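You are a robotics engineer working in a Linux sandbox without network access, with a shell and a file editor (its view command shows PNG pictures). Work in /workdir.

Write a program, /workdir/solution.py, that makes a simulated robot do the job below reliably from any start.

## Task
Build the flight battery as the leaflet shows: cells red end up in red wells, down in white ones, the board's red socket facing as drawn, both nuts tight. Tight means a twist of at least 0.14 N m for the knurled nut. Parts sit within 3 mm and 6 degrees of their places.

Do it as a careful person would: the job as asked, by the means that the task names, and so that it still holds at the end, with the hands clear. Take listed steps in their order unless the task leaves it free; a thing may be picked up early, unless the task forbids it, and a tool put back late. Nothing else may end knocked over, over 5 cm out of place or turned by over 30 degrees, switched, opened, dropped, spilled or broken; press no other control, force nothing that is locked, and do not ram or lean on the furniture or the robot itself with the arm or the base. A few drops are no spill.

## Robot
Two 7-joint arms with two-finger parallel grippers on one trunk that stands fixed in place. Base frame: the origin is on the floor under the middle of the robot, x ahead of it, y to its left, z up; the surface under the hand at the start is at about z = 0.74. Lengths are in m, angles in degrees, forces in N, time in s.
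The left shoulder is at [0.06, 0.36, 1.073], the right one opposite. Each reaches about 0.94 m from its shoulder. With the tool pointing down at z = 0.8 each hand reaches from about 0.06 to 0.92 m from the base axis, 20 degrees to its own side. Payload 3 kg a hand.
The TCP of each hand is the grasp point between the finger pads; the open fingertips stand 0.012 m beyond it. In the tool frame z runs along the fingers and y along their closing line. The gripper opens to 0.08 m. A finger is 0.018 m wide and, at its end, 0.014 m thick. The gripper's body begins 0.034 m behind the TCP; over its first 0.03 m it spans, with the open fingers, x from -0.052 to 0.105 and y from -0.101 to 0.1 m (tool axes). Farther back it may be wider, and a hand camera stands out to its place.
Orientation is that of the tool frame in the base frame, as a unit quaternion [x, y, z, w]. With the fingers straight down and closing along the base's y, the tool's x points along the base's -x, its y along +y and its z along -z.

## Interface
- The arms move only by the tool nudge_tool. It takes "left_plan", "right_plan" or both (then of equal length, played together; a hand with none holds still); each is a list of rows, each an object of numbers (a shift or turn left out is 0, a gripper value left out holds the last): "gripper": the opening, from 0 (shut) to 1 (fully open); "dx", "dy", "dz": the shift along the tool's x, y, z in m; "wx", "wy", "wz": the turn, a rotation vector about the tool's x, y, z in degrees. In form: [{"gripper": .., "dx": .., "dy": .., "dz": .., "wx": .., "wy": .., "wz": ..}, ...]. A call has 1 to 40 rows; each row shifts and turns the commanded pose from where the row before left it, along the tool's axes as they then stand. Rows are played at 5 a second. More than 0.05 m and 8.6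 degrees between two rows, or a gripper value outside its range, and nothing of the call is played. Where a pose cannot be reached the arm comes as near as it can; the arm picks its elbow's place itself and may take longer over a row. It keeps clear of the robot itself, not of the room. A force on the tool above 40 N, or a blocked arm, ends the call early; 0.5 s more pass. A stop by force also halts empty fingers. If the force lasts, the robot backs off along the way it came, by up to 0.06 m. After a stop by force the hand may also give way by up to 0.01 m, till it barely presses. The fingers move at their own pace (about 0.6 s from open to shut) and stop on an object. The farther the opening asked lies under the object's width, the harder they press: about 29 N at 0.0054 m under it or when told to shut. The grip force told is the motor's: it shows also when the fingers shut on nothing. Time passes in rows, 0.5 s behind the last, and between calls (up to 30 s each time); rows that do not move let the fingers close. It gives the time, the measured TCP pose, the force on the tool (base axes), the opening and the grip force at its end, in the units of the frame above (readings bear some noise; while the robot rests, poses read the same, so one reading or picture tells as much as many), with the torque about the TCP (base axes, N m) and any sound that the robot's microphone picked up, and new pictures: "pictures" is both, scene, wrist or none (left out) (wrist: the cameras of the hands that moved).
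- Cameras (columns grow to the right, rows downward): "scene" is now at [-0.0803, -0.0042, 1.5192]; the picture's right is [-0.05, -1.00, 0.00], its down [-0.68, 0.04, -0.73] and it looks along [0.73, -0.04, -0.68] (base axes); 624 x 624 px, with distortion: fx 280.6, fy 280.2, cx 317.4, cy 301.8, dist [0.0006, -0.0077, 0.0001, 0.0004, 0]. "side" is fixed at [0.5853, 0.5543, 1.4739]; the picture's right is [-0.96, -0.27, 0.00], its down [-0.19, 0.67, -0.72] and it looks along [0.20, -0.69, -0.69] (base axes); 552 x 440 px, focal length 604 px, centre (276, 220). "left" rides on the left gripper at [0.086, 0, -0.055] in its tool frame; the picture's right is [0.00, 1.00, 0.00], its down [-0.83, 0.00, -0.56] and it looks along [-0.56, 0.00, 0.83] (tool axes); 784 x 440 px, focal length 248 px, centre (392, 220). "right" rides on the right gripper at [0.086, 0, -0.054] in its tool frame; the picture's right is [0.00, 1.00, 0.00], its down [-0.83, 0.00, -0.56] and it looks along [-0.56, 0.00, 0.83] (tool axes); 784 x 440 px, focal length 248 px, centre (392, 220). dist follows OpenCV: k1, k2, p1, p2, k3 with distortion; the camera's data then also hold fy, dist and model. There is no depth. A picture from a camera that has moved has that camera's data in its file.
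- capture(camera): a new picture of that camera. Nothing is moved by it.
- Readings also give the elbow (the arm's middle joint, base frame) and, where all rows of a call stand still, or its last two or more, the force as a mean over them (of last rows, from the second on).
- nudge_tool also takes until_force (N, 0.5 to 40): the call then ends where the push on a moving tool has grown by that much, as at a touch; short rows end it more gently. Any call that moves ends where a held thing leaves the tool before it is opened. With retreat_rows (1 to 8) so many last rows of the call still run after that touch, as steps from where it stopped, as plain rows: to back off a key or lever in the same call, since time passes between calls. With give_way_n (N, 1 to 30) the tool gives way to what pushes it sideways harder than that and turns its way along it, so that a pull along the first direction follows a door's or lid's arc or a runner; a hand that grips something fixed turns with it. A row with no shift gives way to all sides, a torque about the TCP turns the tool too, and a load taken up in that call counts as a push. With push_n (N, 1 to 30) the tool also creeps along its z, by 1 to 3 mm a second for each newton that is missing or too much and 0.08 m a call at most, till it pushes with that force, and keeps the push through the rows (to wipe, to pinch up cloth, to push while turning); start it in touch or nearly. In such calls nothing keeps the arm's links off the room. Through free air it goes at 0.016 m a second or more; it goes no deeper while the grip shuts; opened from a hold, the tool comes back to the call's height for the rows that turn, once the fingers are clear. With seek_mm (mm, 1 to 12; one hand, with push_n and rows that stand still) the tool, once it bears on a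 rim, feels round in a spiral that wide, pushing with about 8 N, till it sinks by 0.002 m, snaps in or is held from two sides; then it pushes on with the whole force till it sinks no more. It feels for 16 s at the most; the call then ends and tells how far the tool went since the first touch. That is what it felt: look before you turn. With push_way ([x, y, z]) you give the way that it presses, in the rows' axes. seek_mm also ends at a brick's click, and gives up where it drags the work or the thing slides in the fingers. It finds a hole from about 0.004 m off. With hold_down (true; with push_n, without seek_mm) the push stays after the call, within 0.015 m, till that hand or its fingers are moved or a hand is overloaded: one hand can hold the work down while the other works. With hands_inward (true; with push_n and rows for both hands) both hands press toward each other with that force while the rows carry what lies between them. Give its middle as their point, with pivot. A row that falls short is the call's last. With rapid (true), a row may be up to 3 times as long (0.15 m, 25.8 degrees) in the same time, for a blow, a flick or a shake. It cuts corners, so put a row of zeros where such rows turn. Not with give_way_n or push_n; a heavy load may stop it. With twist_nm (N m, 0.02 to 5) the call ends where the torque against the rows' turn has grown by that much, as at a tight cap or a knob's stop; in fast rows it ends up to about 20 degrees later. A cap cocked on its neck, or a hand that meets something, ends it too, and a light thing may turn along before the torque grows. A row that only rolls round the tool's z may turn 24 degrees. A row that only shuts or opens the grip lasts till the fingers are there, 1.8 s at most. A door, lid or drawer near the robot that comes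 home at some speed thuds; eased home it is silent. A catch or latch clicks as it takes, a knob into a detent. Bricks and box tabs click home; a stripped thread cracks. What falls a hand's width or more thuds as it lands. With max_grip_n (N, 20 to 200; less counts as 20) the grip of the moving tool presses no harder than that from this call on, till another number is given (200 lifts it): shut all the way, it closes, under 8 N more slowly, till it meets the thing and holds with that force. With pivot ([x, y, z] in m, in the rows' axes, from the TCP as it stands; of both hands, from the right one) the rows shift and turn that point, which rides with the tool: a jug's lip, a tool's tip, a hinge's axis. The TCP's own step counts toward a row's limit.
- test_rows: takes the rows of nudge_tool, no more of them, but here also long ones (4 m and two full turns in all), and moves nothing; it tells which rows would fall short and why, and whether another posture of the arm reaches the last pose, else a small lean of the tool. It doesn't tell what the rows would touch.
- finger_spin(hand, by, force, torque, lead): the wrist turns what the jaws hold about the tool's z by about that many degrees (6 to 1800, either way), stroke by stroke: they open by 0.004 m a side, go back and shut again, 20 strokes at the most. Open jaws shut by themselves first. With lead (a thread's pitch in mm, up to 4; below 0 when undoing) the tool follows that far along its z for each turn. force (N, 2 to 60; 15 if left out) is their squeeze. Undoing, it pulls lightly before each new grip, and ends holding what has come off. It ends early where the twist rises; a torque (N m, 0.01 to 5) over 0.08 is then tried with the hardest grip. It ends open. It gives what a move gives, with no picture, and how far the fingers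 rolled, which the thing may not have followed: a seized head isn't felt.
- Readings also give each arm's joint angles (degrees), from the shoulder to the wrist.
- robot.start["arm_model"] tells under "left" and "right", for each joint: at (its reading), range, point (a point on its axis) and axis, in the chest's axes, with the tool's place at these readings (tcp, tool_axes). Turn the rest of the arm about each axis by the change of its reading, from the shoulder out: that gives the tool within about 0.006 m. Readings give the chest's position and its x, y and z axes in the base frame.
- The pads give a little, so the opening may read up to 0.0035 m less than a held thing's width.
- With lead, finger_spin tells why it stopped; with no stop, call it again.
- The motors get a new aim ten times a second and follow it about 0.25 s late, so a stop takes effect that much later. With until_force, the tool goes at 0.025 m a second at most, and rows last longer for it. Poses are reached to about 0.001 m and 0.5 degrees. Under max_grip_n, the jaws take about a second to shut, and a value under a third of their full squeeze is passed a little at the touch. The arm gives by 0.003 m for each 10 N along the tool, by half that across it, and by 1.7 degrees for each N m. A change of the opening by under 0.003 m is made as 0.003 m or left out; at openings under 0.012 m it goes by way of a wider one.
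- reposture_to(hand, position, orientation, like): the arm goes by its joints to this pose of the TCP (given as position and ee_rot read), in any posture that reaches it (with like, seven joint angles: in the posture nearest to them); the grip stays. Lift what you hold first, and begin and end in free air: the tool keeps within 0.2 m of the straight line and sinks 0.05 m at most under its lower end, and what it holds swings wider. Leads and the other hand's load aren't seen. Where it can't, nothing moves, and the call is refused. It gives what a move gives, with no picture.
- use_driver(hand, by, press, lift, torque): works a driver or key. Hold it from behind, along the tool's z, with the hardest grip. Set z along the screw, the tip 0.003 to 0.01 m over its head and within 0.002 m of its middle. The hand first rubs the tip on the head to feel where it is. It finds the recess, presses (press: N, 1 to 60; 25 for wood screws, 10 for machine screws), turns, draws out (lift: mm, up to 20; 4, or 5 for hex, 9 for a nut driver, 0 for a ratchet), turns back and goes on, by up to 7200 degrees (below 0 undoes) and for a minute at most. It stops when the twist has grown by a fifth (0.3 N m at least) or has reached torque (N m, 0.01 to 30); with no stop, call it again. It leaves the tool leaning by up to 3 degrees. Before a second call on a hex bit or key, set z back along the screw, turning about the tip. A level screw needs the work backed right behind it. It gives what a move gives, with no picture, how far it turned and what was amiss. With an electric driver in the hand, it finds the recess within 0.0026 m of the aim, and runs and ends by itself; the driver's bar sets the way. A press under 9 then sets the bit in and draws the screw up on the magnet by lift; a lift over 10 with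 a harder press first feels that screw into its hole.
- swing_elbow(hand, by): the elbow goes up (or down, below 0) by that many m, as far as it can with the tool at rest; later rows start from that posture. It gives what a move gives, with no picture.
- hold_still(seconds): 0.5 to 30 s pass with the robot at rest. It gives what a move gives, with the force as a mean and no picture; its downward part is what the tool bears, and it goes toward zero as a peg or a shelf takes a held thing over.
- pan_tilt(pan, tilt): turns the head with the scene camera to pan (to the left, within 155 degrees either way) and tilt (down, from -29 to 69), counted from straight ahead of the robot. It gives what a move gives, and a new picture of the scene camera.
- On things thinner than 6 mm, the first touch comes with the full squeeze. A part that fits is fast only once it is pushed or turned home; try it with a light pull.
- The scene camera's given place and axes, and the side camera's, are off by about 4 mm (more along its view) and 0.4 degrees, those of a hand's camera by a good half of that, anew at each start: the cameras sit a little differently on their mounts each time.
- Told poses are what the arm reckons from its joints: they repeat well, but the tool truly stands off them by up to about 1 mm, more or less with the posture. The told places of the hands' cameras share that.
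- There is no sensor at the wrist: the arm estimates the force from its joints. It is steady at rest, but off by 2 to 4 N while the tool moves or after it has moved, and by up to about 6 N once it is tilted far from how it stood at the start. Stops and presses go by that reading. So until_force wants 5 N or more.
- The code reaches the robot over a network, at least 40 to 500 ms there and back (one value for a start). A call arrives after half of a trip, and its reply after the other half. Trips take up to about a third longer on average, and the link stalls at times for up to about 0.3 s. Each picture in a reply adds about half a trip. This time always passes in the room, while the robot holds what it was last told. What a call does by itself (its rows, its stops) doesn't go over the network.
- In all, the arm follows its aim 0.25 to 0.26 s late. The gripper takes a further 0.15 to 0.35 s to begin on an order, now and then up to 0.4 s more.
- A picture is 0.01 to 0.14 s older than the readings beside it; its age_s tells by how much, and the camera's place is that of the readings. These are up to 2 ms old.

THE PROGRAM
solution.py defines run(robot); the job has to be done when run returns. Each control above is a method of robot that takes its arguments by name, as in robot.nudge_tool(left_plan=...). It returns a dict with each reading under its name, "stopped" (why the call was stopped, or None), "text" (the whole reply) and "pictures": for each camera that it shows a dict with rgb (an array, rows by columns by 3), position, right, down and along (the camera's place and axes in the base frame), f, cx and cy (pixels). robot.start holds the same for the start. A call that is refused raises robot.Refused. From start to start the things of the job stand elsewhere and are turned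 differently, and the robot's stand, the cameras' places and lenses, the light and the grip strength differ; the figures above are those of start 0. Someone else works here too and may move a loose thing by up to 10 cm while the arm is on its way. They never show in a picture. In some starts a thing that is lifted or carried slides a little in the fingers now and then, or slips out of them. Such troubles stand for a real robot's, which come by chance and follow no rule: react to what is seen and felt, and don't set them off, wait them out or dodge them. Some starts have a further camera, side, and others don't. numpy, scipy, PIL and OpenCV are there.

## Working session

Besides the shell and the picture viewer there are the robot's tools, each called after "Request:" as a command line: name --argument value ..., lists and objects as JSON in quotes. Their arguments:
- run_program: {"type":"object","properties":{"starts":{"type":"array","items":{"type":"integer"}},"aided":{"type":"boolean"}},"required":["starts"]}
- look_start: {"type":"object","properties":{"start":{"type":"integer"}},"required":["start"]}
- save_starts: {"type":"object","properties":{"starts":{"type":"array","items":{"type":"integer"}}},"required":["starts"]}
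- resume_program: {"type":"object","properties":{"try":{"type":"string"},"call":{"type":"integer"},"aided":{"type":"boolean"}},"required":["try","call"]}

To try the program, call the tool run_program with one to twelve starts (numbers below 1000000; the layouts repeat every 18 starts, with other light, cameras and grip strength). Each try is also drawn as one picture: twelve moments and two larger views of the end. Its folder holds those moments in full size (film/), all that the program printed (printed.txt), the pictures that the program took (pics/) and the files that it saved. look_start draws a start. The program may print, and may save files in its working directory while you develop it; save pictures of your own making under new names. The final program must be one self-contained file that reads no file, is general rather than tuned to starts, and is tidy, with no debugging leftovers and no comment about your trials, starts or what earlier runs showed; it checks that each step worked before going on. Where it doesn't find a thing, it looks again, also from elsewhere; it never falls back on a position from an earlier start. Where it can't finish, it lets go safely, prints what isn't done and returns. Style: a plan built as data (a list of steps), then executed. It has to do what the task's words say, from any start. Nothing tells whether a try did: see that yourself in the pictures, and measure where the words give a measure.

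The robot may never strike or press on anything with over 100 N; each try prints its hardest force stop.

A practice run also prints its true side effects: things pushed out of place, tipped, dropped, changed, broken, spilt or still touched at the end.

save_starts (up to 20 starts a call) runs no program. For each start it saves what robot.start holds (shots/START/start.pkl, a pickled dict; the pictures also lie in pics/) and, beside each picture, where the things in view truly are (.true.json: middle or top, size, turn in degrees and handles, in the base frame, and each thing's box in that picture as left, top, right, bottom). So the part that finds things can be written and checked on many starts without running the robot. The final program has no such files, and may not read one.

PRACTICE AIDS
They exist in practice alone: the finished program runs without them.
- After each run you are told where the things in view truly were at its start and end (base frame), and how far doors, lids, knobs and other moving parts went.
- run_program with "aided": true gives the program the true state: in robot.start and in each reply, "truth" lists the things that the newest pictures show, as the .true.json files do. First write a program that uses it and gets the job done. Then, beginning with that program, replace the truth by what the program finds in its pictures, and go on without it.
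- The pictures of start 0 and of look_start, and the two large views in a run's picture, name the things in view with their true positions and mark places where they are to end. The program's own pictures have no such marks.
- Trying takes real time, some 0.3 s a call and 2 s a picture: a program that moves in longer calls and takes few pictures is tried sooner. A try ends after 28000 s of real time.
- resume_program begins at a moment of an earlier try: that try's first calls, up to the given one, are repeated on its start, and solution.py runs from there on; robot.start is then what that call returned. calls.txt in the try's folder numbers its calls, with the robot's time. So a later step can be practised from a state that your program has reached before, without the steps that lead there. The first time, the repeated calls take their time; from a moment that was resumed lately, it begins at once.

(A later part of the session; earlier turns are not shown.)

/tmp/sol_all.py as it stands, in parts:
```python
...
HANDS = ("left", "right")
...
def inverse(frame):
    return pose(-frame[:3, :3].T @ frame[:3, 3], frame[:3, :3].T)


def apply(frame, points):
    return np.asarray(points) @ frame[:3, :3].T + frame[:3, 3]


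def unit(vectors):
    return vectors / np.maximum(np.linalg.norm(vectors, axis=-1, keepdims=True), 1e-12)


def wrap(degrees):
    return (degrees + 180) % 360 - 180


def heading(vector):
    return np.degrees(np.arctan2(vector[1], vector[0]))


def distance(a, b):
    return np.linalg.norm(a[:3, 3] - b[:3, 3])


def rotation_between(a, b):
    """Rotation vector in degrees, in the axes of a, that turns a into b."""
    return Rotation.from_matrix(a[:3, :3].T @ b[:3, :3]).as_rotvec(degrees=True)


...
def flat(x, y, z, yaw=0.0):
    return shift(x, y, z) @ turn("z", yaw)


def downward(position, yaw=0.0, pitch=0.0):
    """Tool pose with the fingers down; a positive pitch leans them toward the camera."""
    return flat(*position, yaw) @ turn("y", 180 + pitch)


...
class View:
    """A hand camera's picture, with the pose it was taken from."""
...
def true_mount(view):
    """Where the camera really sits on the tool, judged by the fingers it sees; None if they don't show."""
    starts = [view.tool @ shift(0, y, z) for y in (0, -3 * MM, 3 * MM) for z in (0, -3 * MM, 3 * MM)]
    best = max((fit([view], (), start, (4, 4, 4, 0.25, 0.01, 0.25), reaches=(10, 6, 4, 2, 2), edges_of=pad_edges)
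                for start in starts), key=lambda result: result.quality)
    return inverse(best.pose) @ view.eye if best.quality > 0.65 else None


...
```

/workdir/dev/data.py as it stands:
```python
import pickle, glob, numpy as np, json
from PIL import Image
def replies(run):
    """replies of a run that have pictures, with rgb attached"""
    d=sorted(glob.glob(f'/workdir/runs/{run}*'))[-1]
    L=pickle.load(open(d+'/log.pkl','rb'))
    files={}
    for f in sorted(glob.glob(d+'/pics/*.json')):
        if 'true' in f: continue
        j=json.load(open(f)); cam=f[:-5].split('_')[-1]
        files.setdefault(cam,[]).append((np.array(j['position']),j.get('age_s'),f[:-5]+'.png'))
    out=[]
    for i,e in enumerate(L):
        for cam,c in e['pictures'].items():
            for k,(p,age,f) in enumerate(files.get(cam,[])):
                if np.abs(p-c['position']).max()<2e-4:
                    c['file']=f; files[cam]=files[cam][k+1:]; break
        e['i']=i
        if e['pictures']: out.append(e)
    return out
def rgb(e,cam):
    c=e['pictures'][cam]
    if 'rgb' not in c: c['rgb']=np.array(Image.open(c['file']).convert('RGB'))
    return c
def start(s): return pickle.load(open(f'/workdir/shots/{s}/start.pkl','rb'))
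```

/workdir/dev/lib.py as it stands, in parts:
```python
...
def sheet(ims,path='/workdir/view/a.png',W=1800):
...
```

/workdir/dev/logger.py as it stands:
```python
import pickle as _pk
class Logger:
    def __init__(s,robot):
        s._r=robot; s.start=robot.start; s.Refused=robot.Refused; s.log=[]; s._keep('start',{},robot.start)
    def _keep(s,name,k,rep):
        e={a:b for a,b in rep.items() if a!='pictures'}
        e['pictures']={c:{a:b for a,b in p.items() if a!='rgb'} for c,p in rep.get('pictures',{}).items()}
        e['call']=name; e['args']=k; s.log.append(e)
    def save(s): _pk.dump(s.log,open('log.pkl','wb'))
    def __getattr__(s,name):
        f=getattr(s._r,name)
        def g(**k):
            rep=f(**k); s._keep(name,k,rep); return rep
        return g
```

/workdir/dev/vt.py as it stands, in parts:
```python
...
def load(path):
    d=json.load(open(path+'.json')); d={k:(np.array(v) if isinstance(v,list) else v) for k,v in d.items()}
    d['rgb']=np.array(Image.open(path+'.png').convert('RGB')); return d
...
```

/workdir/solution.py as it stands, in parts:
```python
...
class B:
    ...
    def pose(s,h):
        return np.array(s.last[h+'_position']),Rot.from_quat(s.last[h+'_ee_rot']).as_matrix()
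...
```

View /workdir/start0/pics/000_scene.png

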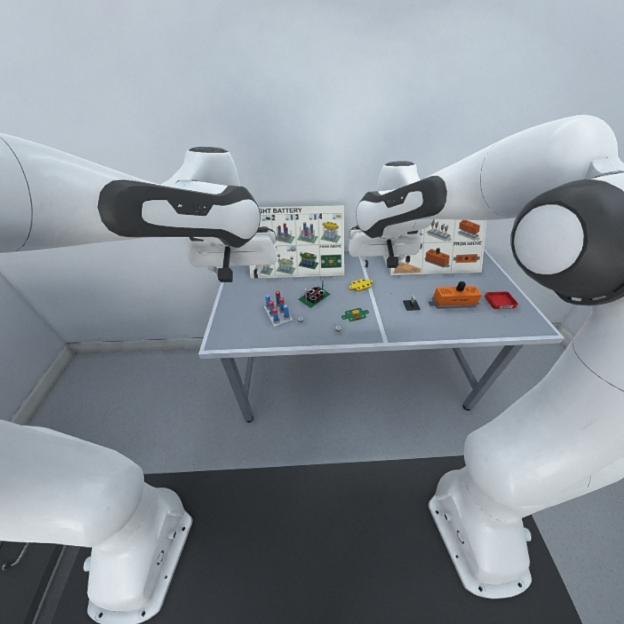

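View /workdir/start0/pics/000_right.png

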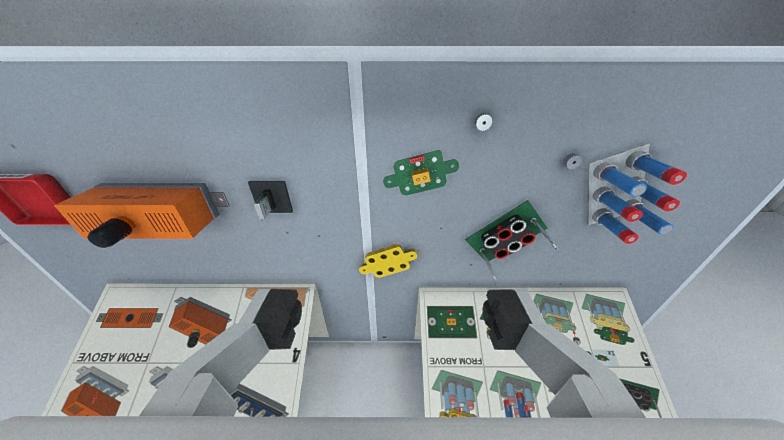

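```bash
cd /workdir; grep -v "^   |" runs/009_start12/printed.txt | head -30 | cut -c1-230; grep "|" runs/009_start12/printed.txt | head -20 | cut -c1-250; python3 - <<'E'
import pickle,glob
for s in range(18):
    d=pickle.load(open(f'/workdir/shots/{s}/start.pkl','rb'))
    print(s,d['left_position'],d['right_position'],d['left_ee_rot'],d['right_ee_rot'],list(d['pictures']))
print(d.keys())
E
```

```text
 err [-0.1  0.4  0.9] [0. 0. 0.] r [0.5889, -0.2866, 0.8909] F [1.6, 1.1, -0.7] T [-0.08, 0.09, 0.1] w 0.0403 0.1 None 186.7
 err [-0.4 -1.2  0.6] [-0.23  0.34 -0.11] r [0.5886, -0.2882, 0.8006] F [0.9, 0.8, 0.7] T [0.13, -0.01, -0.05] w 0.0403 0.0 None 188.2
 err [-0.8  0.2  1. ] [-0.23  0.34 -0.11] r [0.5882, -0.2868, 0.7565] F [1.5, 1.8, 0.0] T [-0.09, 0.08, 0.11] w 0.0403 0.1 None 189.9
grip r [0.5883, -0.2871, 0.756] F [0.4, 0.4, -0.2] T [-0.04, -0.04, 0.13] w 0.019 23.7 None 191.4
 err [-0.1 -0.1  1.3] [-0.23  0.34 -0.11] r [0.5889, -0.2871, 0.8713] F [0.5, -1.2, -0.6] T [0.22, 0.15, 0.0] w 0.019 23.3 None 193.5
 err [-0.8  0.3  0.2] [-0.34  0.12  0.36] r [0.6, -0.0896, 0.8702] F [0.5, 1.2, -0.1] T [-0.12, -0.04, 0.06] w 0.019 22.9 None 195.6
 err [-0.5  0.2  0.3] [-0.34  0.12  0.36] r [0.6003, -0.0897, 0.8403] F [1.9, 0.8, -0.9] T [-0.22, 0.01, 0.06] w 0.019 22.8 None 197.5
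 err [-0.2 -0.8 13.1] [-0.23  0.12  0.36] r [0.6006, -0.0907, 0.8331] F [1.0, -0.5, 1.7] T [-0.08, 0.02, 0.13] w 0.0187 22.9 stopped in row 6 (right hand): the force on the tool changed by as much as was asked; the commanded pose 
[{'name': 'knurled nut', 'centre': [0.601, -0.091, 0.824], 'size': [0.019, 0.02, 0.013], 'yaw': -158.0, 'tilt': 0, 'foot_top_z': [0.818, 0.831]}, {'name': 'knurled nut', 'centre': [0.674, -0.291, 0.746], 'size': [0.019, 0.02, 0.01
spin r [0.5994, -0.0923, 0.8321] F [1.1, 2.0, -0.3] T [0.05, -0.09, -0.1] w 0.0307 0.1 None 249.0
[0.033, 0.999, -0.002, -0.004]
[{'name': 'knurled nut', 'centre': [0.599, -0.092, 0.823], 'size': [0.019, 0.02, 0.013], 'yaw': -165.0, 'tilt': 0, 'foot_top_z': [0.816, 0.829]}, {'name': 'knurled nut', 'centre': [0.674, -0.291, 0.746], 'size': [0.019, 0.02, 0.01
spin r [0.5983, -0.0928, 0.831] F [0.1, 1.9, -0.4] T [-0.09, -0.27, 0.04] w 0.0296 0.0 None 300.0
[0.04, 0.999, -0.002, -0.007]
[{'name': 'knurled nut', 'centre': [0.599, -0.093, 0.821], 'size': [0.019, 0.02, 0.013], 'yaw': -166.0, 'tilt': 0, 'foot_top_z': [0.815, 0.828]}, {'name': 'knurled nut', 'centre': [0.674, -0.291, 0.746], 'size': [0.019, 0.02, 0.01
spin r [0.5976, -0.0945, 0.8288] F [1.0, 0.9, -0.6] T [-0.24, 0.0, 0.06] w 0.0296 0.2 None 350.1
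[0.044, 0.999, -0.009, -0.004]
[{'name': 'knurled nut', 'centre': [0.598, -0.095, 0.82], 'size': [0.019, 0.02, 0.013], 'yaw': -167.0, 'tilt': 0, 'foot_top_z': [0.813, 0.826]}, {'name': 'knurled nut', 'centre': [0.674, -0.291, 0.746], 'size': [0.019, 0.02, 0.013
spin r [0.596, -0.0953, 0.8292] F [1.4, 1.8, 1.3] T [-0.23, 0.2, -0.03] w 0.0302 0.0 None 410.6
[-0.46, 0.888, -0.009, -0.007]
[{'name': 'knurled nut', 'centre': [0.596, -0.097, 0.818], 'size': [0.019, 0.02, 0.013], 'yaw': -135.0, 'tilt': 0, 'foot_top_z': [0.812, 0.825]}, {'name': 'knurled nut', 'centre': [0.674, -0.291, 0.746], 'size': [0.019, 0.02, 0.01
   | stopped in row 6 (right hand): the force on the tool changed by as much as was asked; the commanded pose now lies on the row's line, as far along as the tool got
   | fingers rolled: 720.0
   | strokes: 6
   | fingers rolled: 720.0
   | strokes: 6
   | fingers rolled: 720.0
   | strokes: 6
   | fingers rolled: 720.0
   | strokes: 7
0 [0.4978, 0.1636, 1.0936] [0.6188, -0.2352, 1.0278] [0.0, 1.0, 0.0, 0.0] [0.0, 1.0, -0.001, 0.0] ['scene', 'right', 'left', 'side']
1 [0.4887, 0.2064, 1.0401] [0.577, -0.2448, 1.038] [0.003, 1.0, 0.001, -0.002] [0.0, 1.0, 0.0, 0.001] ['scene', 'right', 'left', 'side']
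2 [0.6006, 0.157, 1.0035] [0.5556, -0.3237, 1.0365] [0.0, 1.0, 0.0, 0.0] [-0.001, 1.0, 0.0, 0.001] ['scene', 'right', 'left', 'side']
3 [0.5845, 0.1928, 1.066] [0.5225, -0.2273, 1.0581] [0.0, 1.0, 0.0, 0.0] [0.0, 1.0, 0.0, 0.0] ['scene', 'right', 'left', 'side']
4 [0.5731, 0.2249, 1.1033] [0.4719, -0.2969, 1.1024] [0.001, 1.0, 0.0, 0.0] [0.0, 1.0, -0.001, 0.0] ['scene', 'right', 'left', 'side']
5 [0.3055, 0.7007, 0.9981] [0.6742, -0.1165, 1.0745] [0.0, 1.0, 0.0, 0.0] [0.0, 1.0, 0.0, 0.0] ['scene', 'right', 'left', 'side']
6 [0.6453, 0.259, 1.0281] [0.4984, -0.1544, 1.0708] [0.0, 1.0, 0.0, 0.0] [0.0, 1.0, 0.0, 0.0] ['scene', 'right', 'left', 'side']
7 [0.5406, 0.1646, 1.0367] [0.6072, -0.234, 1.0434] [-0.001, 1.0, 0.0, -0.001] [0.0, 1.0, 0.0, 0.0] ['scene', 'right', 'left', 'side']
8 [0.552, 0.3502, 1.0275] [0.5366, -0.1234, 1.0573] [0.0, 1.0, 0.0, 0.0] [0.001, 1.0, 0.0, -0.001] ['scene', 'right', 'left', 'side']
9 [0.5216, 0.2251, 1.0692] [0.621, -0.2685, 1.045] [-0.001, 1.0, -0.001, 0.0] [0.0, 1.0, 0.0, 0.0] ['scene', 'right', 'left', 'side']
10 [0.4532, 0.3358, 1.1021] [0.4803, -0.0713, 1.0243] [0.0, 1.0, 0.0, 0.0] [0.004, 1.0, 0.003, -0.001] ['scene', 'right', 'left', 'side']
11 [0.4722, 0.3288, 1.0382] [0.6627, -0.2141, 1.0986] [0.0, 1.0, 0.0, 0.0] [0.0, 1.0, 0.0, 0.0] ['scene', 'right', 'left', 'side']
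12 [0.6048, 0.2906, 1.0729] [0.4857, -0.1856, 1.0218] [0.001, 1.0, 0.0, 0.0] [0.0, 1.0, 0.0, 0.0] ['scene', 'right', 'left', 'side']
13 [0.6438, 0.2675, 1.0738] [0.5092, -0.2329, 1.0388] [0.0, 1.0, 0.0, -0.001] [0.0, 1.0, 0.0, 0.0] ['scene', 'right', 'left', 'side']
14 [0.666, 0.1799, 1.0753] [0.4725, -0.2165, 1.0664] [0.0, 1.0, 0.0, 0.0] [0.001, 1.0, 0.0, 0.0] ['scene', 'right', 'left', 'side']
15 [0.5206, 0.3149, 1.0731] [0.5451, -0.24, 1.0345] [0.0, 1.0, 0.0, 0.0] [0.0, 1.0, 0.0, 0.0] ['scene', 'right', 'left', 'side']
16 [0.5681, 0.2658, 1.0742] [0.516, -0.273, 1.077] [0.0, 1.0, 0.001, 0.0] [-0.001, 1.0, 0.0, 0.0] ['scene', 'right', 'left', 'side']
17 [0.4972, 0.2669, 1.0881] [0.4812, -0.0651, 1.017] [0.0, 1.0, 0.0, 0.0] [0.0, 1.0, 0.0, 0.001] ['scene', 'right', 'left', 'side']
dict_keys(['stopped', 'text', 't', 'left_position', 'left_ee_rot', 'left_contact_force', 'left_wrist_torque', 'left_gripper_width', 'left_grasp_force', 'left_joint angles', 'left_elbow', 'right_position', 'right_ee_rot', 'right_contact_force', 'right_wrist_torque', 'right_gripper_width', 'right_grasp_force', 'right_joint angles', 'right_elbow', 'chest position', 'chest axes', 'head pan, tilt', 'pictures', 'arm_model'])
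```

```bash
cd /workdir; cat > src/e_arms.py <<'E'


# -------------------------------------------------------------------- arms

SIDE = {"left": 1, "right": -1}
FULL_OPENING = 0.08
STILL = {"dz": 0.0}


class Setback(Exception):
    """A step went wrong in a way that another attempt may mend."""


def other(hand):
    return "right" if hand == "left" else "left"


def shoulder(hand):
    return np.array([0.06, 0.36 * SIDE[hand], 1.073])


def lean_and_yaw(hand, tool):
    """A tool's lean from straight down, as a rotation vector, and its yaw as the wrist winds to it."""
    lean = unit(np.cross((0, 0, -1), tool[:3, 2])) * np.degrees(np.arccos(np.clip(-tool[2, 2], -1, 1)))
    upright = Rotation.from_rotvec(-lean, degrees=True).apply(tool[:3, 0])
    middle = unwound_yaw(hand, tool[:3, 3])
    return lean, middle + wrap(heading(-upright) - middle)


def unwound_yaw(hand, position):
    """The yaw at which the wrist is in the middle of its range."""
    return heading(position - shoulder(hand)) - 45 * SIDE[hand]


def poses_between(hand, start, end, stride):
    """Tool poses along the straight way, close enough together to be rows."""
    (lean, yaw), (last_lean, last_yaw) = lean_and_yaw(hand, start), lean_and_yaw(hand, end)
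    angle = np.linalg.norm(last_lean - lean) + abs(last_yaw - yaw)
    count = int(max(distance(start, end) / stride, angle / 8)) + 1
    return [pose(start[:3, 3] + t * (end[:3, 3] - start[:3, 3]),
                 Rotation.from_rotvec(lean + t * (last_lean - lean), degrees=True).as_matrix())
            @ downward((0, 0, 0), yaw + t * (last_yaw - yaw)) for t in np.arange(1, count + 1) / count]


def row(start, end):
    values = *apply(inverse(start), end[:3, 3]), *rotation_between(start, end)
    return dict(zip(("dx", "dy", "dz", "wx", "wy", "wz"), map(float, values)))


def grip(opening):
    return {"gripper": opening / FULL_OPENING}


class Arms:
    """Both arms with their cameras, as the latest reply tells them."""

    def __init__(self, robot):
        self.robot, self.reply = robot, robot.start
        self.mounts, self.balances = {}, {}
        for hand in HANDS:
            picture = robot.start["pictures"][hand]
            eye = pose(picture["position"], np.column_stack([picture[axis] for axis in ("right", "down", "along")]))
            self.mounts[hand] = inverse(self.tool(hand)) @ eye
            grey = np.median(picture["rgb"][40:280, 150:630], axis=(0, 1))
            self.balances[hand] = (grey.mean() / grey).astype(np.float32)

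    def tool(self, hand):
        return pose(self.reply[f"{hand}_position"], Rotation.from_quat(self.reply[f"{hand}_ee_rot"]).as_matrix())

    def opening(self, hand):
        return self.reply[f"{hand}_gripper_width"]

    def view(self, hand):
        """The picture that came with the latest reply."""
        return View(self.reply["pictures"][hand], self.tool(hand), self.mounts[hand],
                    self.opening(hand), self.balances[hand])

    def rows(self, hand, way, stride=0.04):
        """The rows that lead from where the tool stands through the poses of the way."""
        poses = [self.tool(hand)]
        for end in way:
            poses += poses_between(hand, poses[-1], end, stride)
        return [row(a, b) for a, b in itertools.pairwise(poses)]

    def play(self, plans, look=False, **options):
        """Plays each hand's rows; tells whether they were stopped."""
        length = max(map(len, plans.values())) + look
        for first in range(0, length, 40):
            last = min(first + 40, length)
            self.reply = self.robot.nudge_tool(
                **{f"{hand}_plan": (rows + [STILL] * length)[first:last] for hand, rows in plans.items()},
                pictures="wrist" if look and last == length else "none", **options)
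            if self.reply["stopped"]:
                return True
        return False
E
cat > dev/survey_exp.py <<'E'

def run(robot):
    robot=Logger(robot)
    try:
        a=Arms(robot)
        for k,(x,y,z,p) in enumerate(((0.53,0.2,1.08,-10),(0.70,0.18,1.08,-5),(0.58,0.32,1.07,0))):
            T={h:downward((x,y*SIDE[h],z),0,p) for h in HANDS}
            up=lambda h:[flat(0,0,max(0,1.07-a.tool(h)[2,3]))@a.tool(h)]
            a.play({h:a.rows(h,up(h)+[T[h]]) for h in HANDS},look=True)
    finally: robot.save()
E
cat src/[a-z]_*.py dev/logger.py dev/survey_exp.py > solution.py; python3 -c "import solution"; ls shots/5/pics
```

```text
000_left.json
000_left.png
000_left.true.json
000_right.json
000_right.png
000_right.true.json
000_scene.json
000_scene.png
000_scene.true.json
000_side.json
000_side.png
000_side.true.json
```

Request:
run_program --starts '[36,37,38,39,40,41,42,43,44]' --aided true

```text
start 36: the program ran to its end; ended at 7 s after 3 calls; force stops 0; side effects: none; picture: runs/016_start36/film.png
truly, at the start (base frame, m): 
truly, at the end (base frame, m):

start 37: the program ran to its end; ended at 6 s after 3 calls; force stops 0; side effects: none; picture: runs/016_start37/film.png
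truly, at the start (base frame, m): pack base middle [0.584, -0.148, 0.78], turned -87.0 degrees; flight cell middle [0.592, 0.131, 0.772], turned -107.0 degrees; flight cell middle [0.727, 0.078, 0.776], turned -35.0 degrees; flight cell middle [0.765, 0.123, 0.776], turned 15.0 degrees; flight cell middle [0.769, 0.081, 0.776], turned 65.0 degrees; flight cell middle [0.807, 0.127, 0.776], turned 115.0 degrees; flight cell middle [0.81, 0.085, 0.776], turned 165.0 degrees; cell spacer middle [0.817, -0.363, 0.746], turned -118.0 degrees; contact board middle [0.754, -0.176, 0.748], turned -100.0 degrees; knurled nut middle [0.673, -0.404, 0.746], turned -98.0 degrees; knurled nut middle [0.651, -0.14, 0.746], turned -93.0 degrees; cell holder middle [0.767, 0.102, 0.748], turned -85.0 degrees; receiver middle [0.72, -0.525, 0.767], turned -90.0 degrees; card holder middle [0.72, -0.525, 0.747], turned -90.0 degrees; flight battery leaflet middle [1.001, 0.004, 0.873], turned -86.0 degrees
truly, at the end (base frame, m): pack base middle [0.584, -0.148, 0.78], turned -87.0 degrees; flight cell middle [0.592, 0.131, 0.772], turned -107.0 degrees; flight cell middle [0.727, 0.078, 0.776], turned -35.0 degrees; flight cell middle [0.765, 0.123, 0.776], turned 15.0 degrees; flight cell middle [0.769, 0.081, 0.776], turned 65.0 degrees; flight cell middle [0.807, 0.127, 0.776], turned 115.0 degrees; flight cell middle [0.81, 0.085, 0.776], turned 165.0 degrees; cell spacer middle [0.817, -0.363, 0.746], turned -118.0 degrees; contact board middle [0.754, -0.176, 0.748], turned -100.0 degrees; knurled nut middle [0.673, -0.404, 0.746], turned -98.0 degrees; knurled nut middle [0.651, -0.14, 0.746], turned -93.0 degrees; receiver middle [0.72, -0.525, 0.767], turned -90.0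 degrees; card holder middle [0.72, -0.525, 0.747], turned -90.0 degrees; cell holder middle [0.767, 0.102, 0.748], turned -85.0 degrees

start 38: the program ran to its end; ended at 6 s after 3 calls; force stops 0; side effects: none; picture: runs/016_start38/film.png
truly, at the start (base frame, m): pack base middle [0.631, -0.038, 0.78], turned 138.0 degrees; flight cell middle [0.752, 0.134, 0.776], turned -69.0 degrees; flight cell middle [0.767, 0.095, 0.776], turned -19.0 degrees; flight cell middle [0.791, 0.15, 0.776], turned 31.0 degrees; flight cell middle [0.806, 0.11, 0.776], turned 81.0 degrees; flight cell middle [0.83, 0.165, 0.776], turned 131.0 degrees; flight cell middle [0.846, 0.126, 0.776], turned -179.0 degrees; cell spacer middle [0.797, -0.016, 0.746], turned -96.0 degrees; contact board middle [0.737, -0.311, 0.748], turned 10.0 degrees; knurled nut middle [0.631, -0.238, 0.746], turned -96.0 degrees; knurled nut middle [0.579, -0.236, 0.746], turned -33.0 degrees; receiver middle [0.72, -0.525, 0.767], turned -90.0 degrees; card holder middle [0.72, -0.525, 0.747], turned -90.0 degrees; cell holder middle [0.799, 0.13, 0.748], turned -69.0 degrees
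truly, at the end (base frame, m): pack base middle [0.631, -0.038, 0.78], turned 138.0 degrees; flight cell middle [0.752, 0.134, 0.776], turned -69.0 degrees; flight cell middle [0.767, 0.095, 0.776], turned -19.0 degrees; flight cell middle [0.791, 0.15, 0.776], turned 31.0 degrees; flight cell middle [0.806, 0.11, 0.776], turned 81.0 degrees; flight cell middle [0.83, 0.165, 0.776], turned 131.0 degrees; flight cell middle [0.846, 0.126, 0.776], turned -179.0 degrees; cell spacer middle [0.797, -0.016, 0.746], turned -96.0 degrees; contact board middle [0.737, -0.311, 0.748], turned 10.0 degrees; knurled nut middle [0.631, -0.238, 0.746], turned -96.0 degrees; knurled nut middle [0.579, -0.236, 0.746], turned -33.0 degrees; receiver middle [0.72, -0.525, 0.767], turned -90.0 degrees; card holder middle [0.72, -0.525, 0.747], turned -90.0 degrees; cell holder middle [0.799, 0.13, 0.748], turned -69.0 degrees

start 39: the program ran to its end; ended at 6 s after 3 calls; force stops 0; side effects: none; picture: runs/016_start39/film.png
truly, at the start (base frame, m): pack base middle [0.787, -0.146, 0.78], turned 11.0 degrees; flight cell middle [0.559, 0.038, 0.772], turned 50.0 degrees; flight cell middle [0.744, 0.13, 0.776], turned -53.0 degrees; flight cell middle [0.795, 0.161, 0.776], turned -3.0 degrees; flight cell middle [0.785, 0.121, 0.776], turned 47.0 degrees; flight cell middle [0.835, 0.152, 0.776], turned 97.0 degrees; flight cell middle [0.826, 0.111, 0.776], turned 147.0 degrees; cell spacer middle [0.813, -0.314, 0.746], turned 125.0 degrees; contact board middle [0.734, 0.022, 0.748], turned -169.0 degrees; knurled nut middle [0.617, -0.196, 0.746], turned -105.0 degrees; knurled nut middle [0.66, -0.261, 0.746], turned 164.0 degrees;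 cell holder middle [0.79, 0.141, 0.748], turned -103.0 degrees; receiver middle [0.72, -0.525, 0.767], turned -90.0 degrees
truly, at the end (base frame, m): pack base middle [0.787, -0.146, 0.78], turned 11.0 degrees; flight cell middle [0.559, 0.038, 0.772], turned 50.0 degrees; flight cell middle [0.744, 0.13, 0.776], turned -53.0 degrees; flight cell middle [0.795, 0.161, 0.776], turned -3.0 degrees; flight cell middle [0.785, 0.121, 0.776], turned 47.0 degrees; flight cell middle [0.835, 0.152, 0.776], turned 97.0 degrees; flight cell middle [0.826, 0.111, 0.776], turned 147.0 degrees; cell spacer middle [0.813, -0.314, 0.746], turned 125.0 degrees; contact board middle [0.734, 0.022, 0.748], turned -169.0 degrees; knurled nut middle [0.617, -0.196, 0.746], turned -105.0 degrees; knurled nut middle [0.66, -0.261, 0.746], turned 164.0 degrees; receiver middle [0.72, -0.525, 0.767], turned -90.0 degrees; card holder middle [0.72, -0.525, 0.747], turned -90.0 degrees; cell holder middle [0.79, 0.141, 0.748], turned -103.0 degrees

start 40: the program ran to its end; ended at 8 s after 3 calls; force stops 0; side effects: none; picture: runs/016_start40/film.png
truly, at the start (base frame, m): pack base middle [0.644, 0.171, 0.78], turned 28.0 degrees; flight cell middle [0.667, 0.013, 0.776], turned -107.0 degrees; flight cell middle [0.655, -0.027, 0.776], turned -57.0 degrees; flight cell middle [0.707, 0.001, 0.776], turned -7.0 degrees; flight cell middle [0.695, -0.039, 0.776], turned 43.0 degrees; flight cell middle [0.747, -0.011, 0.776], turned 93.0 degrees; flight cell middle [0.735, -0.051, 0.776], turned 143.0 degrees; cell spacer middle [0.725, -0.194, 0.746], turned -104.0 degrees; contact board middle [0.681, -0.38, 0.748], turned 21.0 degrees;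 knurled nut middle [0.627, -0.193, 0.746], turned -16.0 degrees; knurled nut middle [0.619, -0.288, 0.746], turned -63.0 degrees; cell holder middle [0.701, -0.019, 0.748], turned -107.0 degrees; receiver middle [0.72, -0.525, 0.767], turned -90.0 degrees; card holder middle [0.72, -0.525, 0.747], turned -90.0 degrees
truly, at the end (base frame, m): pack base middle [0.644, 0.171, 0.78], turned 28.0 degrees; flight cell middle [0.667, 0.013, 0.776], turned -107.0 degrees; flight cell middle [0.655, -0.027, 0.776], turned -57.0 degrees; flight cell middle [0.707, 0.001, 0.776], turned -7.0 degrees; flight cell middle [0.695, -0.039, 0.776], turned 43.0 degrees; flight cell middle [0.747, -0.011, 0.776], turned 93.0 degrees; flight cell middle [0.735, -0.051, 0.776], turned 143.0 degrees; cell spacer middle [0.725, -0.194, 0.746], turned -104.0 degrees; contact board middle [0.681, -0.38, 0.748], turned 21.0 degrees; knurled nut middle [0.627, -0.193, 0.746], turned -16.0 degrees; knurled nut middle [0.619, -0.288, 0.746], turned -63.0 degrees; receiver middle [0.72, -0.525, 0.767], turned -90.0 degrees; card holder middle [0.72, -0.525, 0.747], turned -90.0 degrees

start 41: the program ran to its end; ended at 9 s after 3 calls; force stops 0; side effects: none; picture: runs/016_start41/film.png
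truly, at the start (base frame, m): pack base middle [0.814, 0.15, 0.78], turned 12.0 degrees; flight cell middle [0.758, 0.33, 0.776], turned -78.0 degrees; flight cell middle [0.767, 0.289, 0.776], turned -28.0 degrees; flight cell middle [0.799, 0.339, 0.776], turned 22.0 degrees; flight cell middle [0.808, 0.298, 0.776], turned 72.0 degrees; flight cell middle [0.84, 0.347, 0.776], turned 122.0 degrees; flight cell middle [0.849, 0.306, 0.776], turned 172.0 degrees; cell spacer middle [0.606, 0.167, 0.746], turned 178.0 degrees; contact board middle [0.716, -0.091, 0.748], turned -92.0 degrees; knurled nut middle [0.616, -0.022, 0.746], turned -167.0 degrees; knurled nut middle [0.709, -0.003, 0.746], turned 145.0 degrees; receiver middle [0.72, -0.325, 0.767], turned -90.0 degrees; card holder middle [0.72, -0.325, 0.747], turned -90.0 degrees
truly, at the end (base frame, m): pack base middle [0.814, 0.15, 0.78], turned 12.0 degrees; flight cell middle [0.758, 0.33, 0.776], turned -78.0 degrees; flight cell middle [0.767, 0.289, 0.776], turned -28.0 degrees; flight cell middle [0.799, 0.339, 0.776], turned 22.0 degrees; flight cell middle [0.808, 0.298, 0.776], turned 72.0 degrees; flight cell middle [0.84, 0.347, 0.776], turned 122.0 degrees; flight cell middle [0.849, 0.306, 0.776], turned 172.0 degrees; cell spacer middle [0.606, 0.167, 0.746], turned 178.0 degrees; contact board middle [0.716, -0.091, 0.748], turned -92.0 degrees; knurled nut middle [0.616, -0.022, 0.746], turned -167.0 degrees; knurled nut middle [0.709, -0.003, 0.746], turned 145.0 degrees; receiver middle [0.72, -0.325, 0.767], turned -90.0 degrees; card holder middle [0.72, -0.325, 0.747], turned -90.0 degrees; timer cover middle [0.725, -0.5, 0.78], turned -90.0 degrees; cell holder middle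 [0.804, 0.318, 0.748], turned -78.0 degrees

start 42: the program ran to its end; ended at 6 s after 3 calls; force stops 0; side effects: none; picture: runs/016_start42/film.png
truly, at the start (base frame, m): 
truly, at the end (base frame, m):

start 43: the program ran to its end; ended at 7 s after 3 calls; force stops 0; side effects: none; picture: runs/016_start43/film.png
truly, at the start (base frame, m): 
truly, at the end (base frame, m):

start 44: the program ran to its end; ended at 7 s after 3 calls; force stops 0; side effects: none; picture: runs/016_start44/film.png
truly, at the start (base frame, m): 
truly, at the end (base frame, m):
```

Request:
run_program --starts '[45,46,47,48,49,50,51,52,53]' --aided true

```text
start 45: the program ran to its end; ended at 7 s after 3 calls; force stops 0; side effects: none; picture: runs/017_start45/film.png
truly, at the start (base frame, m): 
truly, at the end (base frame, m):

start 46: the program ran to its end; ended at 8 s after 3 calls; force stops 0; side effects: none; picture: runs/017_start46/film.png
truly, at the start (base frame, m): pack base middle [0.783, 0.119, 0.78], turned -75.0 degrees; flight cell middle [0.587, 0.289, 0.772], turned -53.0 degrees; flight cell middle [0.723, 0.272, 0.776], turned -71.0 degrees; flight cell middle [0.78, 0.286, 0.776], turned -21.0 degrees; flight cell middle [0.759, 0.25, 0.776], turned 29.0 degrees; flight cell middle [0.816, 0.265, 0.776], turned 79.0 degrees; flight cell middle [0.795, 0.229, 0.776], turned 129.0 degrees; cell spacer middle [0.763, -0.038, 0.746], turned -22.0 degrees; contact board middle [0.647, -0.198, 0.748], turned 172.0 degrees; knurled nut middle [0.632, -0.031, 0.746], turned -101.0 degrees; knurled nut middle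 [0.651, 0.166, 0.746], turned -7.0 degrees; receiver middle [0.72, -0.325, 0.767], turned -90.0 degrees; cell holder middle [0.77, 0.268, 0.748], turned -121.0 degrees; card holder middle [0.72, -0.325, 0.747], turned -90.0 degrees
truly, at the end (base frame, m): pack base middle [0.783, 0.119, 0.78], turned -75.0 degrees; flight cell middle [0.587, 0.289, 0.772], turned -53.0 degrees; flight cell middle [0.723, 0.272, 0.776], turned -71.0 degrees; flight cell middle [0.78, 0.286, 0.776], turned -21.0 degrees; flight cell middle [0.759, 0.25, 0.776], turned 29.0 degrees; flight cell middle [0.816, 0.265, 0.776], turned 79.0 degrees; flight cell middle [0.795, 0.229, 0.776], turned 129.0 degrees; cell spacer middle [0.763, -0.038, 0.746], turned -22.0 degrees; contact board middle [0.647, -0.198, 0.748], turned 172.0 degrees; knurled nut middle [0.632, -0.031, 0.746], turned -101.0 degrees; knurled nut middle [0.651, 0.166, 0.746], turned -7.0 degrees; receiver middle [0.72, -0.325, 0.767], turned -90.0 degrees; card holder middle [0.72, -0.325, 0.747], turned -90.0 degrees; timer cover middle [0.725, -0.5, 0.78], turned -90.0 degrees; cell holder middle [0.77, 0.268, 0.748], turned -121.0 degrees

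start 47: the program ran to its end; ended at 7 s after 3 calls; force stops 0; side effects: none; picture: runs/017_start47/film.png
truly, at the start (base frame, m): 
truly, at the end (base frame, m):

start 48: the program ran to its end; ended at 7 s after 3 calls; force stops 0; side effects: none; picture: runs/017_start48/film.png
truly, at the start (base frame, m): pack base middle [0.603, -0.043, 0.78], turned -93.0 degrees; flight cell middle [0.663, 0.146, 0.776], turned -66.0 degrees; flight cell middle [0.679, 0.107, 0.776], turned -16.0 degrees; flight cell middle [0.701, 0.163, 0.776], turned 34.0 degrees; flight cell middle [0.718, 0.124, 0.776], turned 84.0 degrees; flight cell middle [0.739, 0.18, 0.776], turned 134.0 degrees; flight cell middle [0.756, 0.141, 0.776], turned -176.0 degrees; cell spacer middle [0.842, -0.338, 0.746], turned -89.0 degrees; contact board middle [0.782, -0.087, 0.748], turned -81.0 degrees; knurled nut middle [0.589, -0.287, 0.746], turned -150.0 degrees; knurled nut middle [0.674, -0.291, 0.746], turned 126.0 degrees; cell holder middle [0.709, 0.144, 0.748], turned -66.0 degrees
truly, at the end (base frame, m): pack base middle [0.603, -0.043, 0.78], turned -93.0 degrees; flight cell middle [0.663, 0.146, 0.776], turned -66.0 degrees; flight cell middle [0.679, 0.107, 0.776], turned -16.0 degrees; flight cell middle [0.701, 0.163, 0.776], turned 34.0 degrees; flight cell middle [0.718, 0.124, 0.776], turned 84.0 degrees; flight cell middle [0.739, 0.18, 0.776], turned 134.0 degrees; flight cell middle [0.756, 0.141, 0.776], turned -176.0 degrees; cell spacer middle [0.842, -0.338, 0.746], turned -89.0 degrees; contact board middle [0.782, -0.087, 0.748], turned -81.0 degrees; knurled nut middle [0.589, -0.287, 0.746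], turned -150.0 degrees; knurled nut middle [0.674, -0.291, 0.746], turned 126.0 degrees; receiver middle [0.72, -0.525, 0.767], turned -90.0 degrees; cell holder middle [0.709, 0.144, 0.748], turned -66.0 degrees; card holder middle [0.72, -0.525, 0.747], turned -90.0 degrees

start 49: the program ran to its end; ended at 7 s after 3 calls; force stops 0; side effects: none; picture: runs/017_start49/film.png
truly, at the start (base frame, m): 
truly, at the end (base frame, m):

start 50: the program ran to its end; ended at 7 s after 3 calls; force stops 0; side effects: none; picture: runs/017_start50/film.png
truly, at the start (base frame, m): 
truly, at the end (base frame, m):

start 51: the program ran to its end; ended at 6 s after 3 calls; force stops 0; side effects: none; picture: runs/017_start51/film.png
truly, at the start (base frame, m): 
truly, at the end (base frame, m):

start 52: the program ran to its end; ended at 7 s after 3 calls; force stops 0; side effects: none; picture: runs/017_start52/film.png
truly, at the start (base frame, m): pack base middle [0.601, -0.149, 0.78], turned -82.0 degrees; flight cell middle [0.591, 0.095, 0.776], turned -15.0 degrees; flight cell middle [0.632, 0.084, 0.776], turned 35.0 degrees; flight cell middle [0.602, 0.135, 0.776], turned 85.0 degrees; flight cell middle [0.642, 0.125, 0.776], turned 135.0 degrees; flight cell middle [0.612, 0.176, 0.776], turned -175.0 degrees; flight cell middle [0.653, 0.165, 0.776], turned -125.0 degrees; cell spacer middle [0.903, -0.156, 0.746], turned -63.0 degrees; contact board middle [0.665, -0.035, 0.748], turned 120.0 degrees; knurled nut middle [0.759, -0.258, 0.746], turned -71.0 degrees; knurled nut middle [0.75, -0.208, 0.746], turned -42.0 degrees; cell holder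 middle [0.622, 0.13, 0.748], turned -15.0 degrees
truly, at the end (base frame, m): pack base middle [0.601, -0.149, 0.78], turned -82.0 degrees; flight cell middle [0.591, 0.095, 0.776], turned -15.0 degrees; flight cell middle [0.632, 0.084, 0.776], turned 35.0 degrees; flight cell middle [0.602, 0.135, 0.776], turned 85.0 degrees; flight cell middle [0.642, 0.125, 0.776], turned 135.0 degrees; flight cell middle [0.612, 0.176, 0.776], turned -175.0 degrees; flight cell middle [0.653, 0.165, 0.776], turned -125.0 degrees; cell spacer middle [0.903, -0.156, 0.746], turned -63.0 degrees; contact board middle [0.665, -0.035, 0.748], turned 120.0 degrees; knurled nut middle [0.759, -0.258, 0.746], turned -71.0 degrees; knurled nut middle [0.75, -0.208, 0.746], turned -42.0 degrees; cell holder middle [0.622, 0.13, 0.748], turned -15.0 degrees

start 53: the program ran to its end; ended at 7 s after 3 calls; force stops 0; side effects: none; picture: runs/017_start53/film.png
truly, at the start (base frame, m): pack base middle [0.81, 0.132, 0.78], turned -87.0 degrees; flight cell middle [0.612, 0.29, 0.772], turned -128.0 degrees; flight cell middle [0.759, 0.314, 0.776], turned -45.0 degrees; flight cell middle [0.804, 0.353, 0.776], turned 5.0 degrees; flight cell middle [0.801, 0.311, 0.776], turned 55.0 degrees; flight cell middle [0.846, 0.349, 0.776], turned 105.0 degrees; flight cell middle [0.842, 0.307, 0.776], turned 155.0 degrees; cell spacer middle [0.639, 0.172, 0.746], turned -104.0 degrees; contact board middle [0.653, -0.016, 0.748], turned -90.0 degrees; knurled nut middle [0.681, -0.175, 0.746], turned -77.0 degrees; knurled nut middle [0.653, -0.216, 0.746], turned -175.0 degrees; receiver middle [0.72, -0.325, 0.767], turned -90.0 degrees; card holder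 middle [0.72, -0.325, 0.747], turned -90.0 degrees; cell holder middle [0.802, 0.332, 0.748], turned -95.0 degrees
truly, at the end (base frame, m): pack base middle [0.81, 0.132, 0.78], turned -87.0 degrees; flight cell middle [0.612, 0.29, 0.772], turned -128.0 degrees; flight cell middle [0.759, 0.314, 0.776], turned -45.0 degrees; flight cell middle [0.804, 0.353, 0.776], turned 5.0 degrees; flight cell middle [0.801, 0.311, 0.776], turned 55.0 degrees; flight cell middle [0.846, 0.349, 0.776], turned 105.0 degrees; flight cell middle [0.842, 0.307, 0.776], turned 155.0 degrees; cell spacer middle [0.639, 0.172, 0.746], turned -104.0 degrees; contact board middle [0.653, -0.016, 0.748], turned -90.0 degrees; knurled nut middle [0.681, -0.175, 0.746], turned -77.0 degrees; knurled nut middle [0.653, -0.216, 0.746], turned -175.0 degrees; receiver middle [0.72, -0.325, 0.767], turned -90.0 degrees; card holder middle [0.72, -0.325, 0.747], turned -90.0 degrees; timer cover middle [0.725, -0.5, 0.78], turned -90.0 degrees; cell holder middle [0.802, 0.332, 0.748], turned -95.0 degrees
```

```bash
cd /workdir/dev; cat >> lib.py <<'E'
class FakeRobot:
    def __init__(s,start): s.start=start
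def run_dir(start): return sorted(glob.glob(f'/workdir/runs/*_start{start}'))[-1].split('/')[-1]
def survey_views(s,cache={}):
    """calibrated views of the survey run of layout s"""
    R=replies(sorted(glob.glob(f'/workdir/runs/01[67]_start{36+s}'))[-1].split('/')[-1])
    for e in R:
        for h in HANDS:
            if h in e['pictures']: rgb(e,h)
    a=Arms(FakeRobot(R[0])); f=f'/tmp/mounts{s}.pkl'
    try: M=pickle.load(open(f,'rb'))
    except Exception:
        M={}
        for h in HANDS:
            M[h]=[]
            for e in R: a.reply=e; M[h].append(true_mount(a.view(h)))
        pickle.dump(M,open(f,'wb'))
    a.all_mounts=M; a.told=dict(a.mounts)
    for h in HANDS:
        ms=[m for m in M[h] if m is not None]; a.mounts[h]=ms[0]
    V=[]
    for e in R[1:]:
        a.reply=e; V+=[a.view(h) for h in HANDS]
    return a,V,{(t['name'],tuple(t['centre'])):t for e in R for t in e.get('truth',[])}.values()
E
cat > t7.py <<'E'
from lib import *
ims=[]
for s in range(18):
    a,V,T=survey_views(s)
    for h in HANDS:
        D=[m@inverse(a.told[h]) if m is not None else None for m in a.all_mounts[h]]
        print(s,h[0],' '.join('None' if d is None else str((d[:3,3]*1000).round(1)) for d in D))
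    if s in (5,16): ims+=[cv2.resize(v.rgb.clip(0,255).astype(np.uint8),None,fx=0.76,fy=0.76,interpolation=cv2.INTER_AREA) for v in V]
sheet(ims)
E
python3 t7.py
```

```text
0 l [ 0.6 -0.8 -1.2] [ 0.6 -0.8 -1.2] [ 0.5 -0.8 -1.2] [ 0.6 -0.8 -1.2]
0 r [ 0.8 -2.   1. ] [ 0.8 -2.   1. ] [ 0.8 -2.   1. ] [ 0.8 -2.   1. ]
1 l [ 1.9 -2.4  2.1] [ 1.9 -2.4  2.1] [ 1.9 -2.4  2.1] [ 1.9 -2.4  2.1]
1 r [-1.1 -1.9  3.9] [-1.1 -1.9  3.9] [-1.1 -1.9  3.9] [-1.  -1.9  3.9]
2 l [ 1.7  0.4 -2.1] [ 1.7  0.4 -2.1] [ 1.7  0.4 -2.1] [ 1.7  0.4 -2.1]
2 r [-0.2  0.7 -1. ] [-0.2  0.7 -1. ] [-0.2  0.7 -1. ] [-0.1  0.7 -1. ]
3 l [ 2.4 -1.7 -0.5] [ 2.3 -1.7 -0.5] [ 2.3 -1.7 -0.5] [ 2.4 -1.7 -0.5]
3 r [ 1.4  0.5 -4.2] [ 1.4  0.5 -4.1] [ 1.4  0.6 -4.1] [ 1.4  0.5 -4.2]
4 l [ 2.7  3.6 -0.6] [ 2.7  3.5 -0.6] [ 2.7  3.6 -0.6] [ 2.7  3.5 -0.6]
4 r [-1.4  0.5  0.7] [-1.4  0.5  0.7] [-1.4  0.5  0.7] [-1.4  0.5  0.7]
5 l [ 0.1 -1.2 -0.3] [ 0.1 -1.2 -0.3] [ 0.1 -1.2 -0.3] [ 0.1 -1.2 -0.3]
5 r [ 0.8 -0.4  3.6] [ 0.8 -0.4  3.6] [ 0.8 -0.4  3.6] [ 0.8 -0.4  3.6]
6 l [-1.6  0.8  1.3] [-1.6  0.8  1.3] [-1.6  0.8  1.3] [-1.6  0.8  1.3]
6 r [-3.6 -1.   0.2] [-3.6 -1.   0.3] [-3.7 -1.   0.2] [-3.6 -1.   0.2]
7 l [ 1.8 -0.7 -2.4] [ 1.8 -0.7 -2.4] [ 1.9 -0.7 -2.5] [ 1.9 -0.7 -2.5]
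7 r [-2.9 -1.1  3.8] [-2.9 -1.1  3.8] [-3.  -1.1  3.8] [-2.9 -1.1  3.8]
8 l [ 0.4 -0.4  2.5] [ 0.4 -0.4  2.6] [ 0.4 -0.4  2.5] [ 0.4 -0.4  2.5]
8 r [1.5 1.1 5.2] [1.5 1.1 5.2] [1.5 1.1 5.2] [1.5 1.1 5.2]
9 l [ 0.6 -0.7  3.3] [ 0.6 -0.8  3.4] [ 0.6 -0.8  3.4] [ 0.7 -0.7  3.3]
9 r [0.4 1.8 0.5] [0.4 1.8 0.5] [0.4 1.9 0.5] [0.5 1.8 0.5]
10 l [-0.2 -0.3  1.3] [-0.2 -0.3  1.4] [-0.2 -0.3  1.4] [-0.1 -0.2  1.3]
10 r [ 1.4 -0.1 -3.8] [ 1.4 -0.1 -3.8] [ 1.4 -0.1 -3.8] [ 1.3 -0.1 -3.8]
11 l [ 3.1 -1.  -0.6] [ 3.  -1.  -0.6] [ 3.  -1.  -0.6] [ 3.1 -1.  -0.6]
11 r [ 0.2 -1.2  0.6] [ 0.2 -1.2  0.6] [ 0.2 -1.2  0.6] [ 0.2 -1.2  0.6]
12 l [-1.8  1.5 -0.1] [-1.8  1.5 -0.1] [-1.8  1.5 -0.1] [-1.8  1.5 -0.1]
12 r [ 1.5 -2.5 -2.3] [ 1.5 -2.5 -2.3] [ 1.5 -2.5 -2.3] [ 1.5 -2.5 -2.3]
13 l [-1.9 -0.9  5.9] [-1.9 -0.9  5.9] [-1.9 -0.9  5.9] [-1.9 -0.9  5.9]
13 r [-0.8  1.1  3.8] [-0.8  1.1  3.8] [-0.8  1.1  3.8] [-0.8  1.1  3.8]
14 l [-3.9 -1.3  3.9] [-3.9 -1.3  3.9] [-3.9 -1.3  3.9] [-3.9 -1.3  3.9]
14 r [-0.7 -0.5  1.5] [-0.7 -0.5  1.5] [-0.7 -0.5  1.5] [-0.7 -0.5  1.5]
15 l [ 0.8  0.4 -0.3] [ 0.9  0.4 -0.3] [ 0.9  0.4 -0.3] [ 0.8  0.4 -0.3]
15 r [-0.  -3.2  1.3] [ 0.  -3.2  1.4] [-0.  -3.2  1.4] [-0.  -3.2  1.3]
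16 l [ 3.  -0.1 -1.1] [ 3.  -0.2 -1. ] [ 3.  -0.2 -1. ] [ 3.  -0.2 -1.1]
16 r [-4.5 -2.4  3.7] [-4.6 -2.4  3.7] [-4.5 -2.5  3.7] [-4.5 -2.4  3.7]
17 l [-0.9  2.3  1. ] [-1.   2.3  1. ] [-1.   2.3  1. ] [-1.   2.3  1. ]
17 r [-2.2  0.5 -0.2] [-2.2  0.5 -0.2] [-2.2  0.5 -0.2] [-2.2  0.5 -0.2]
```

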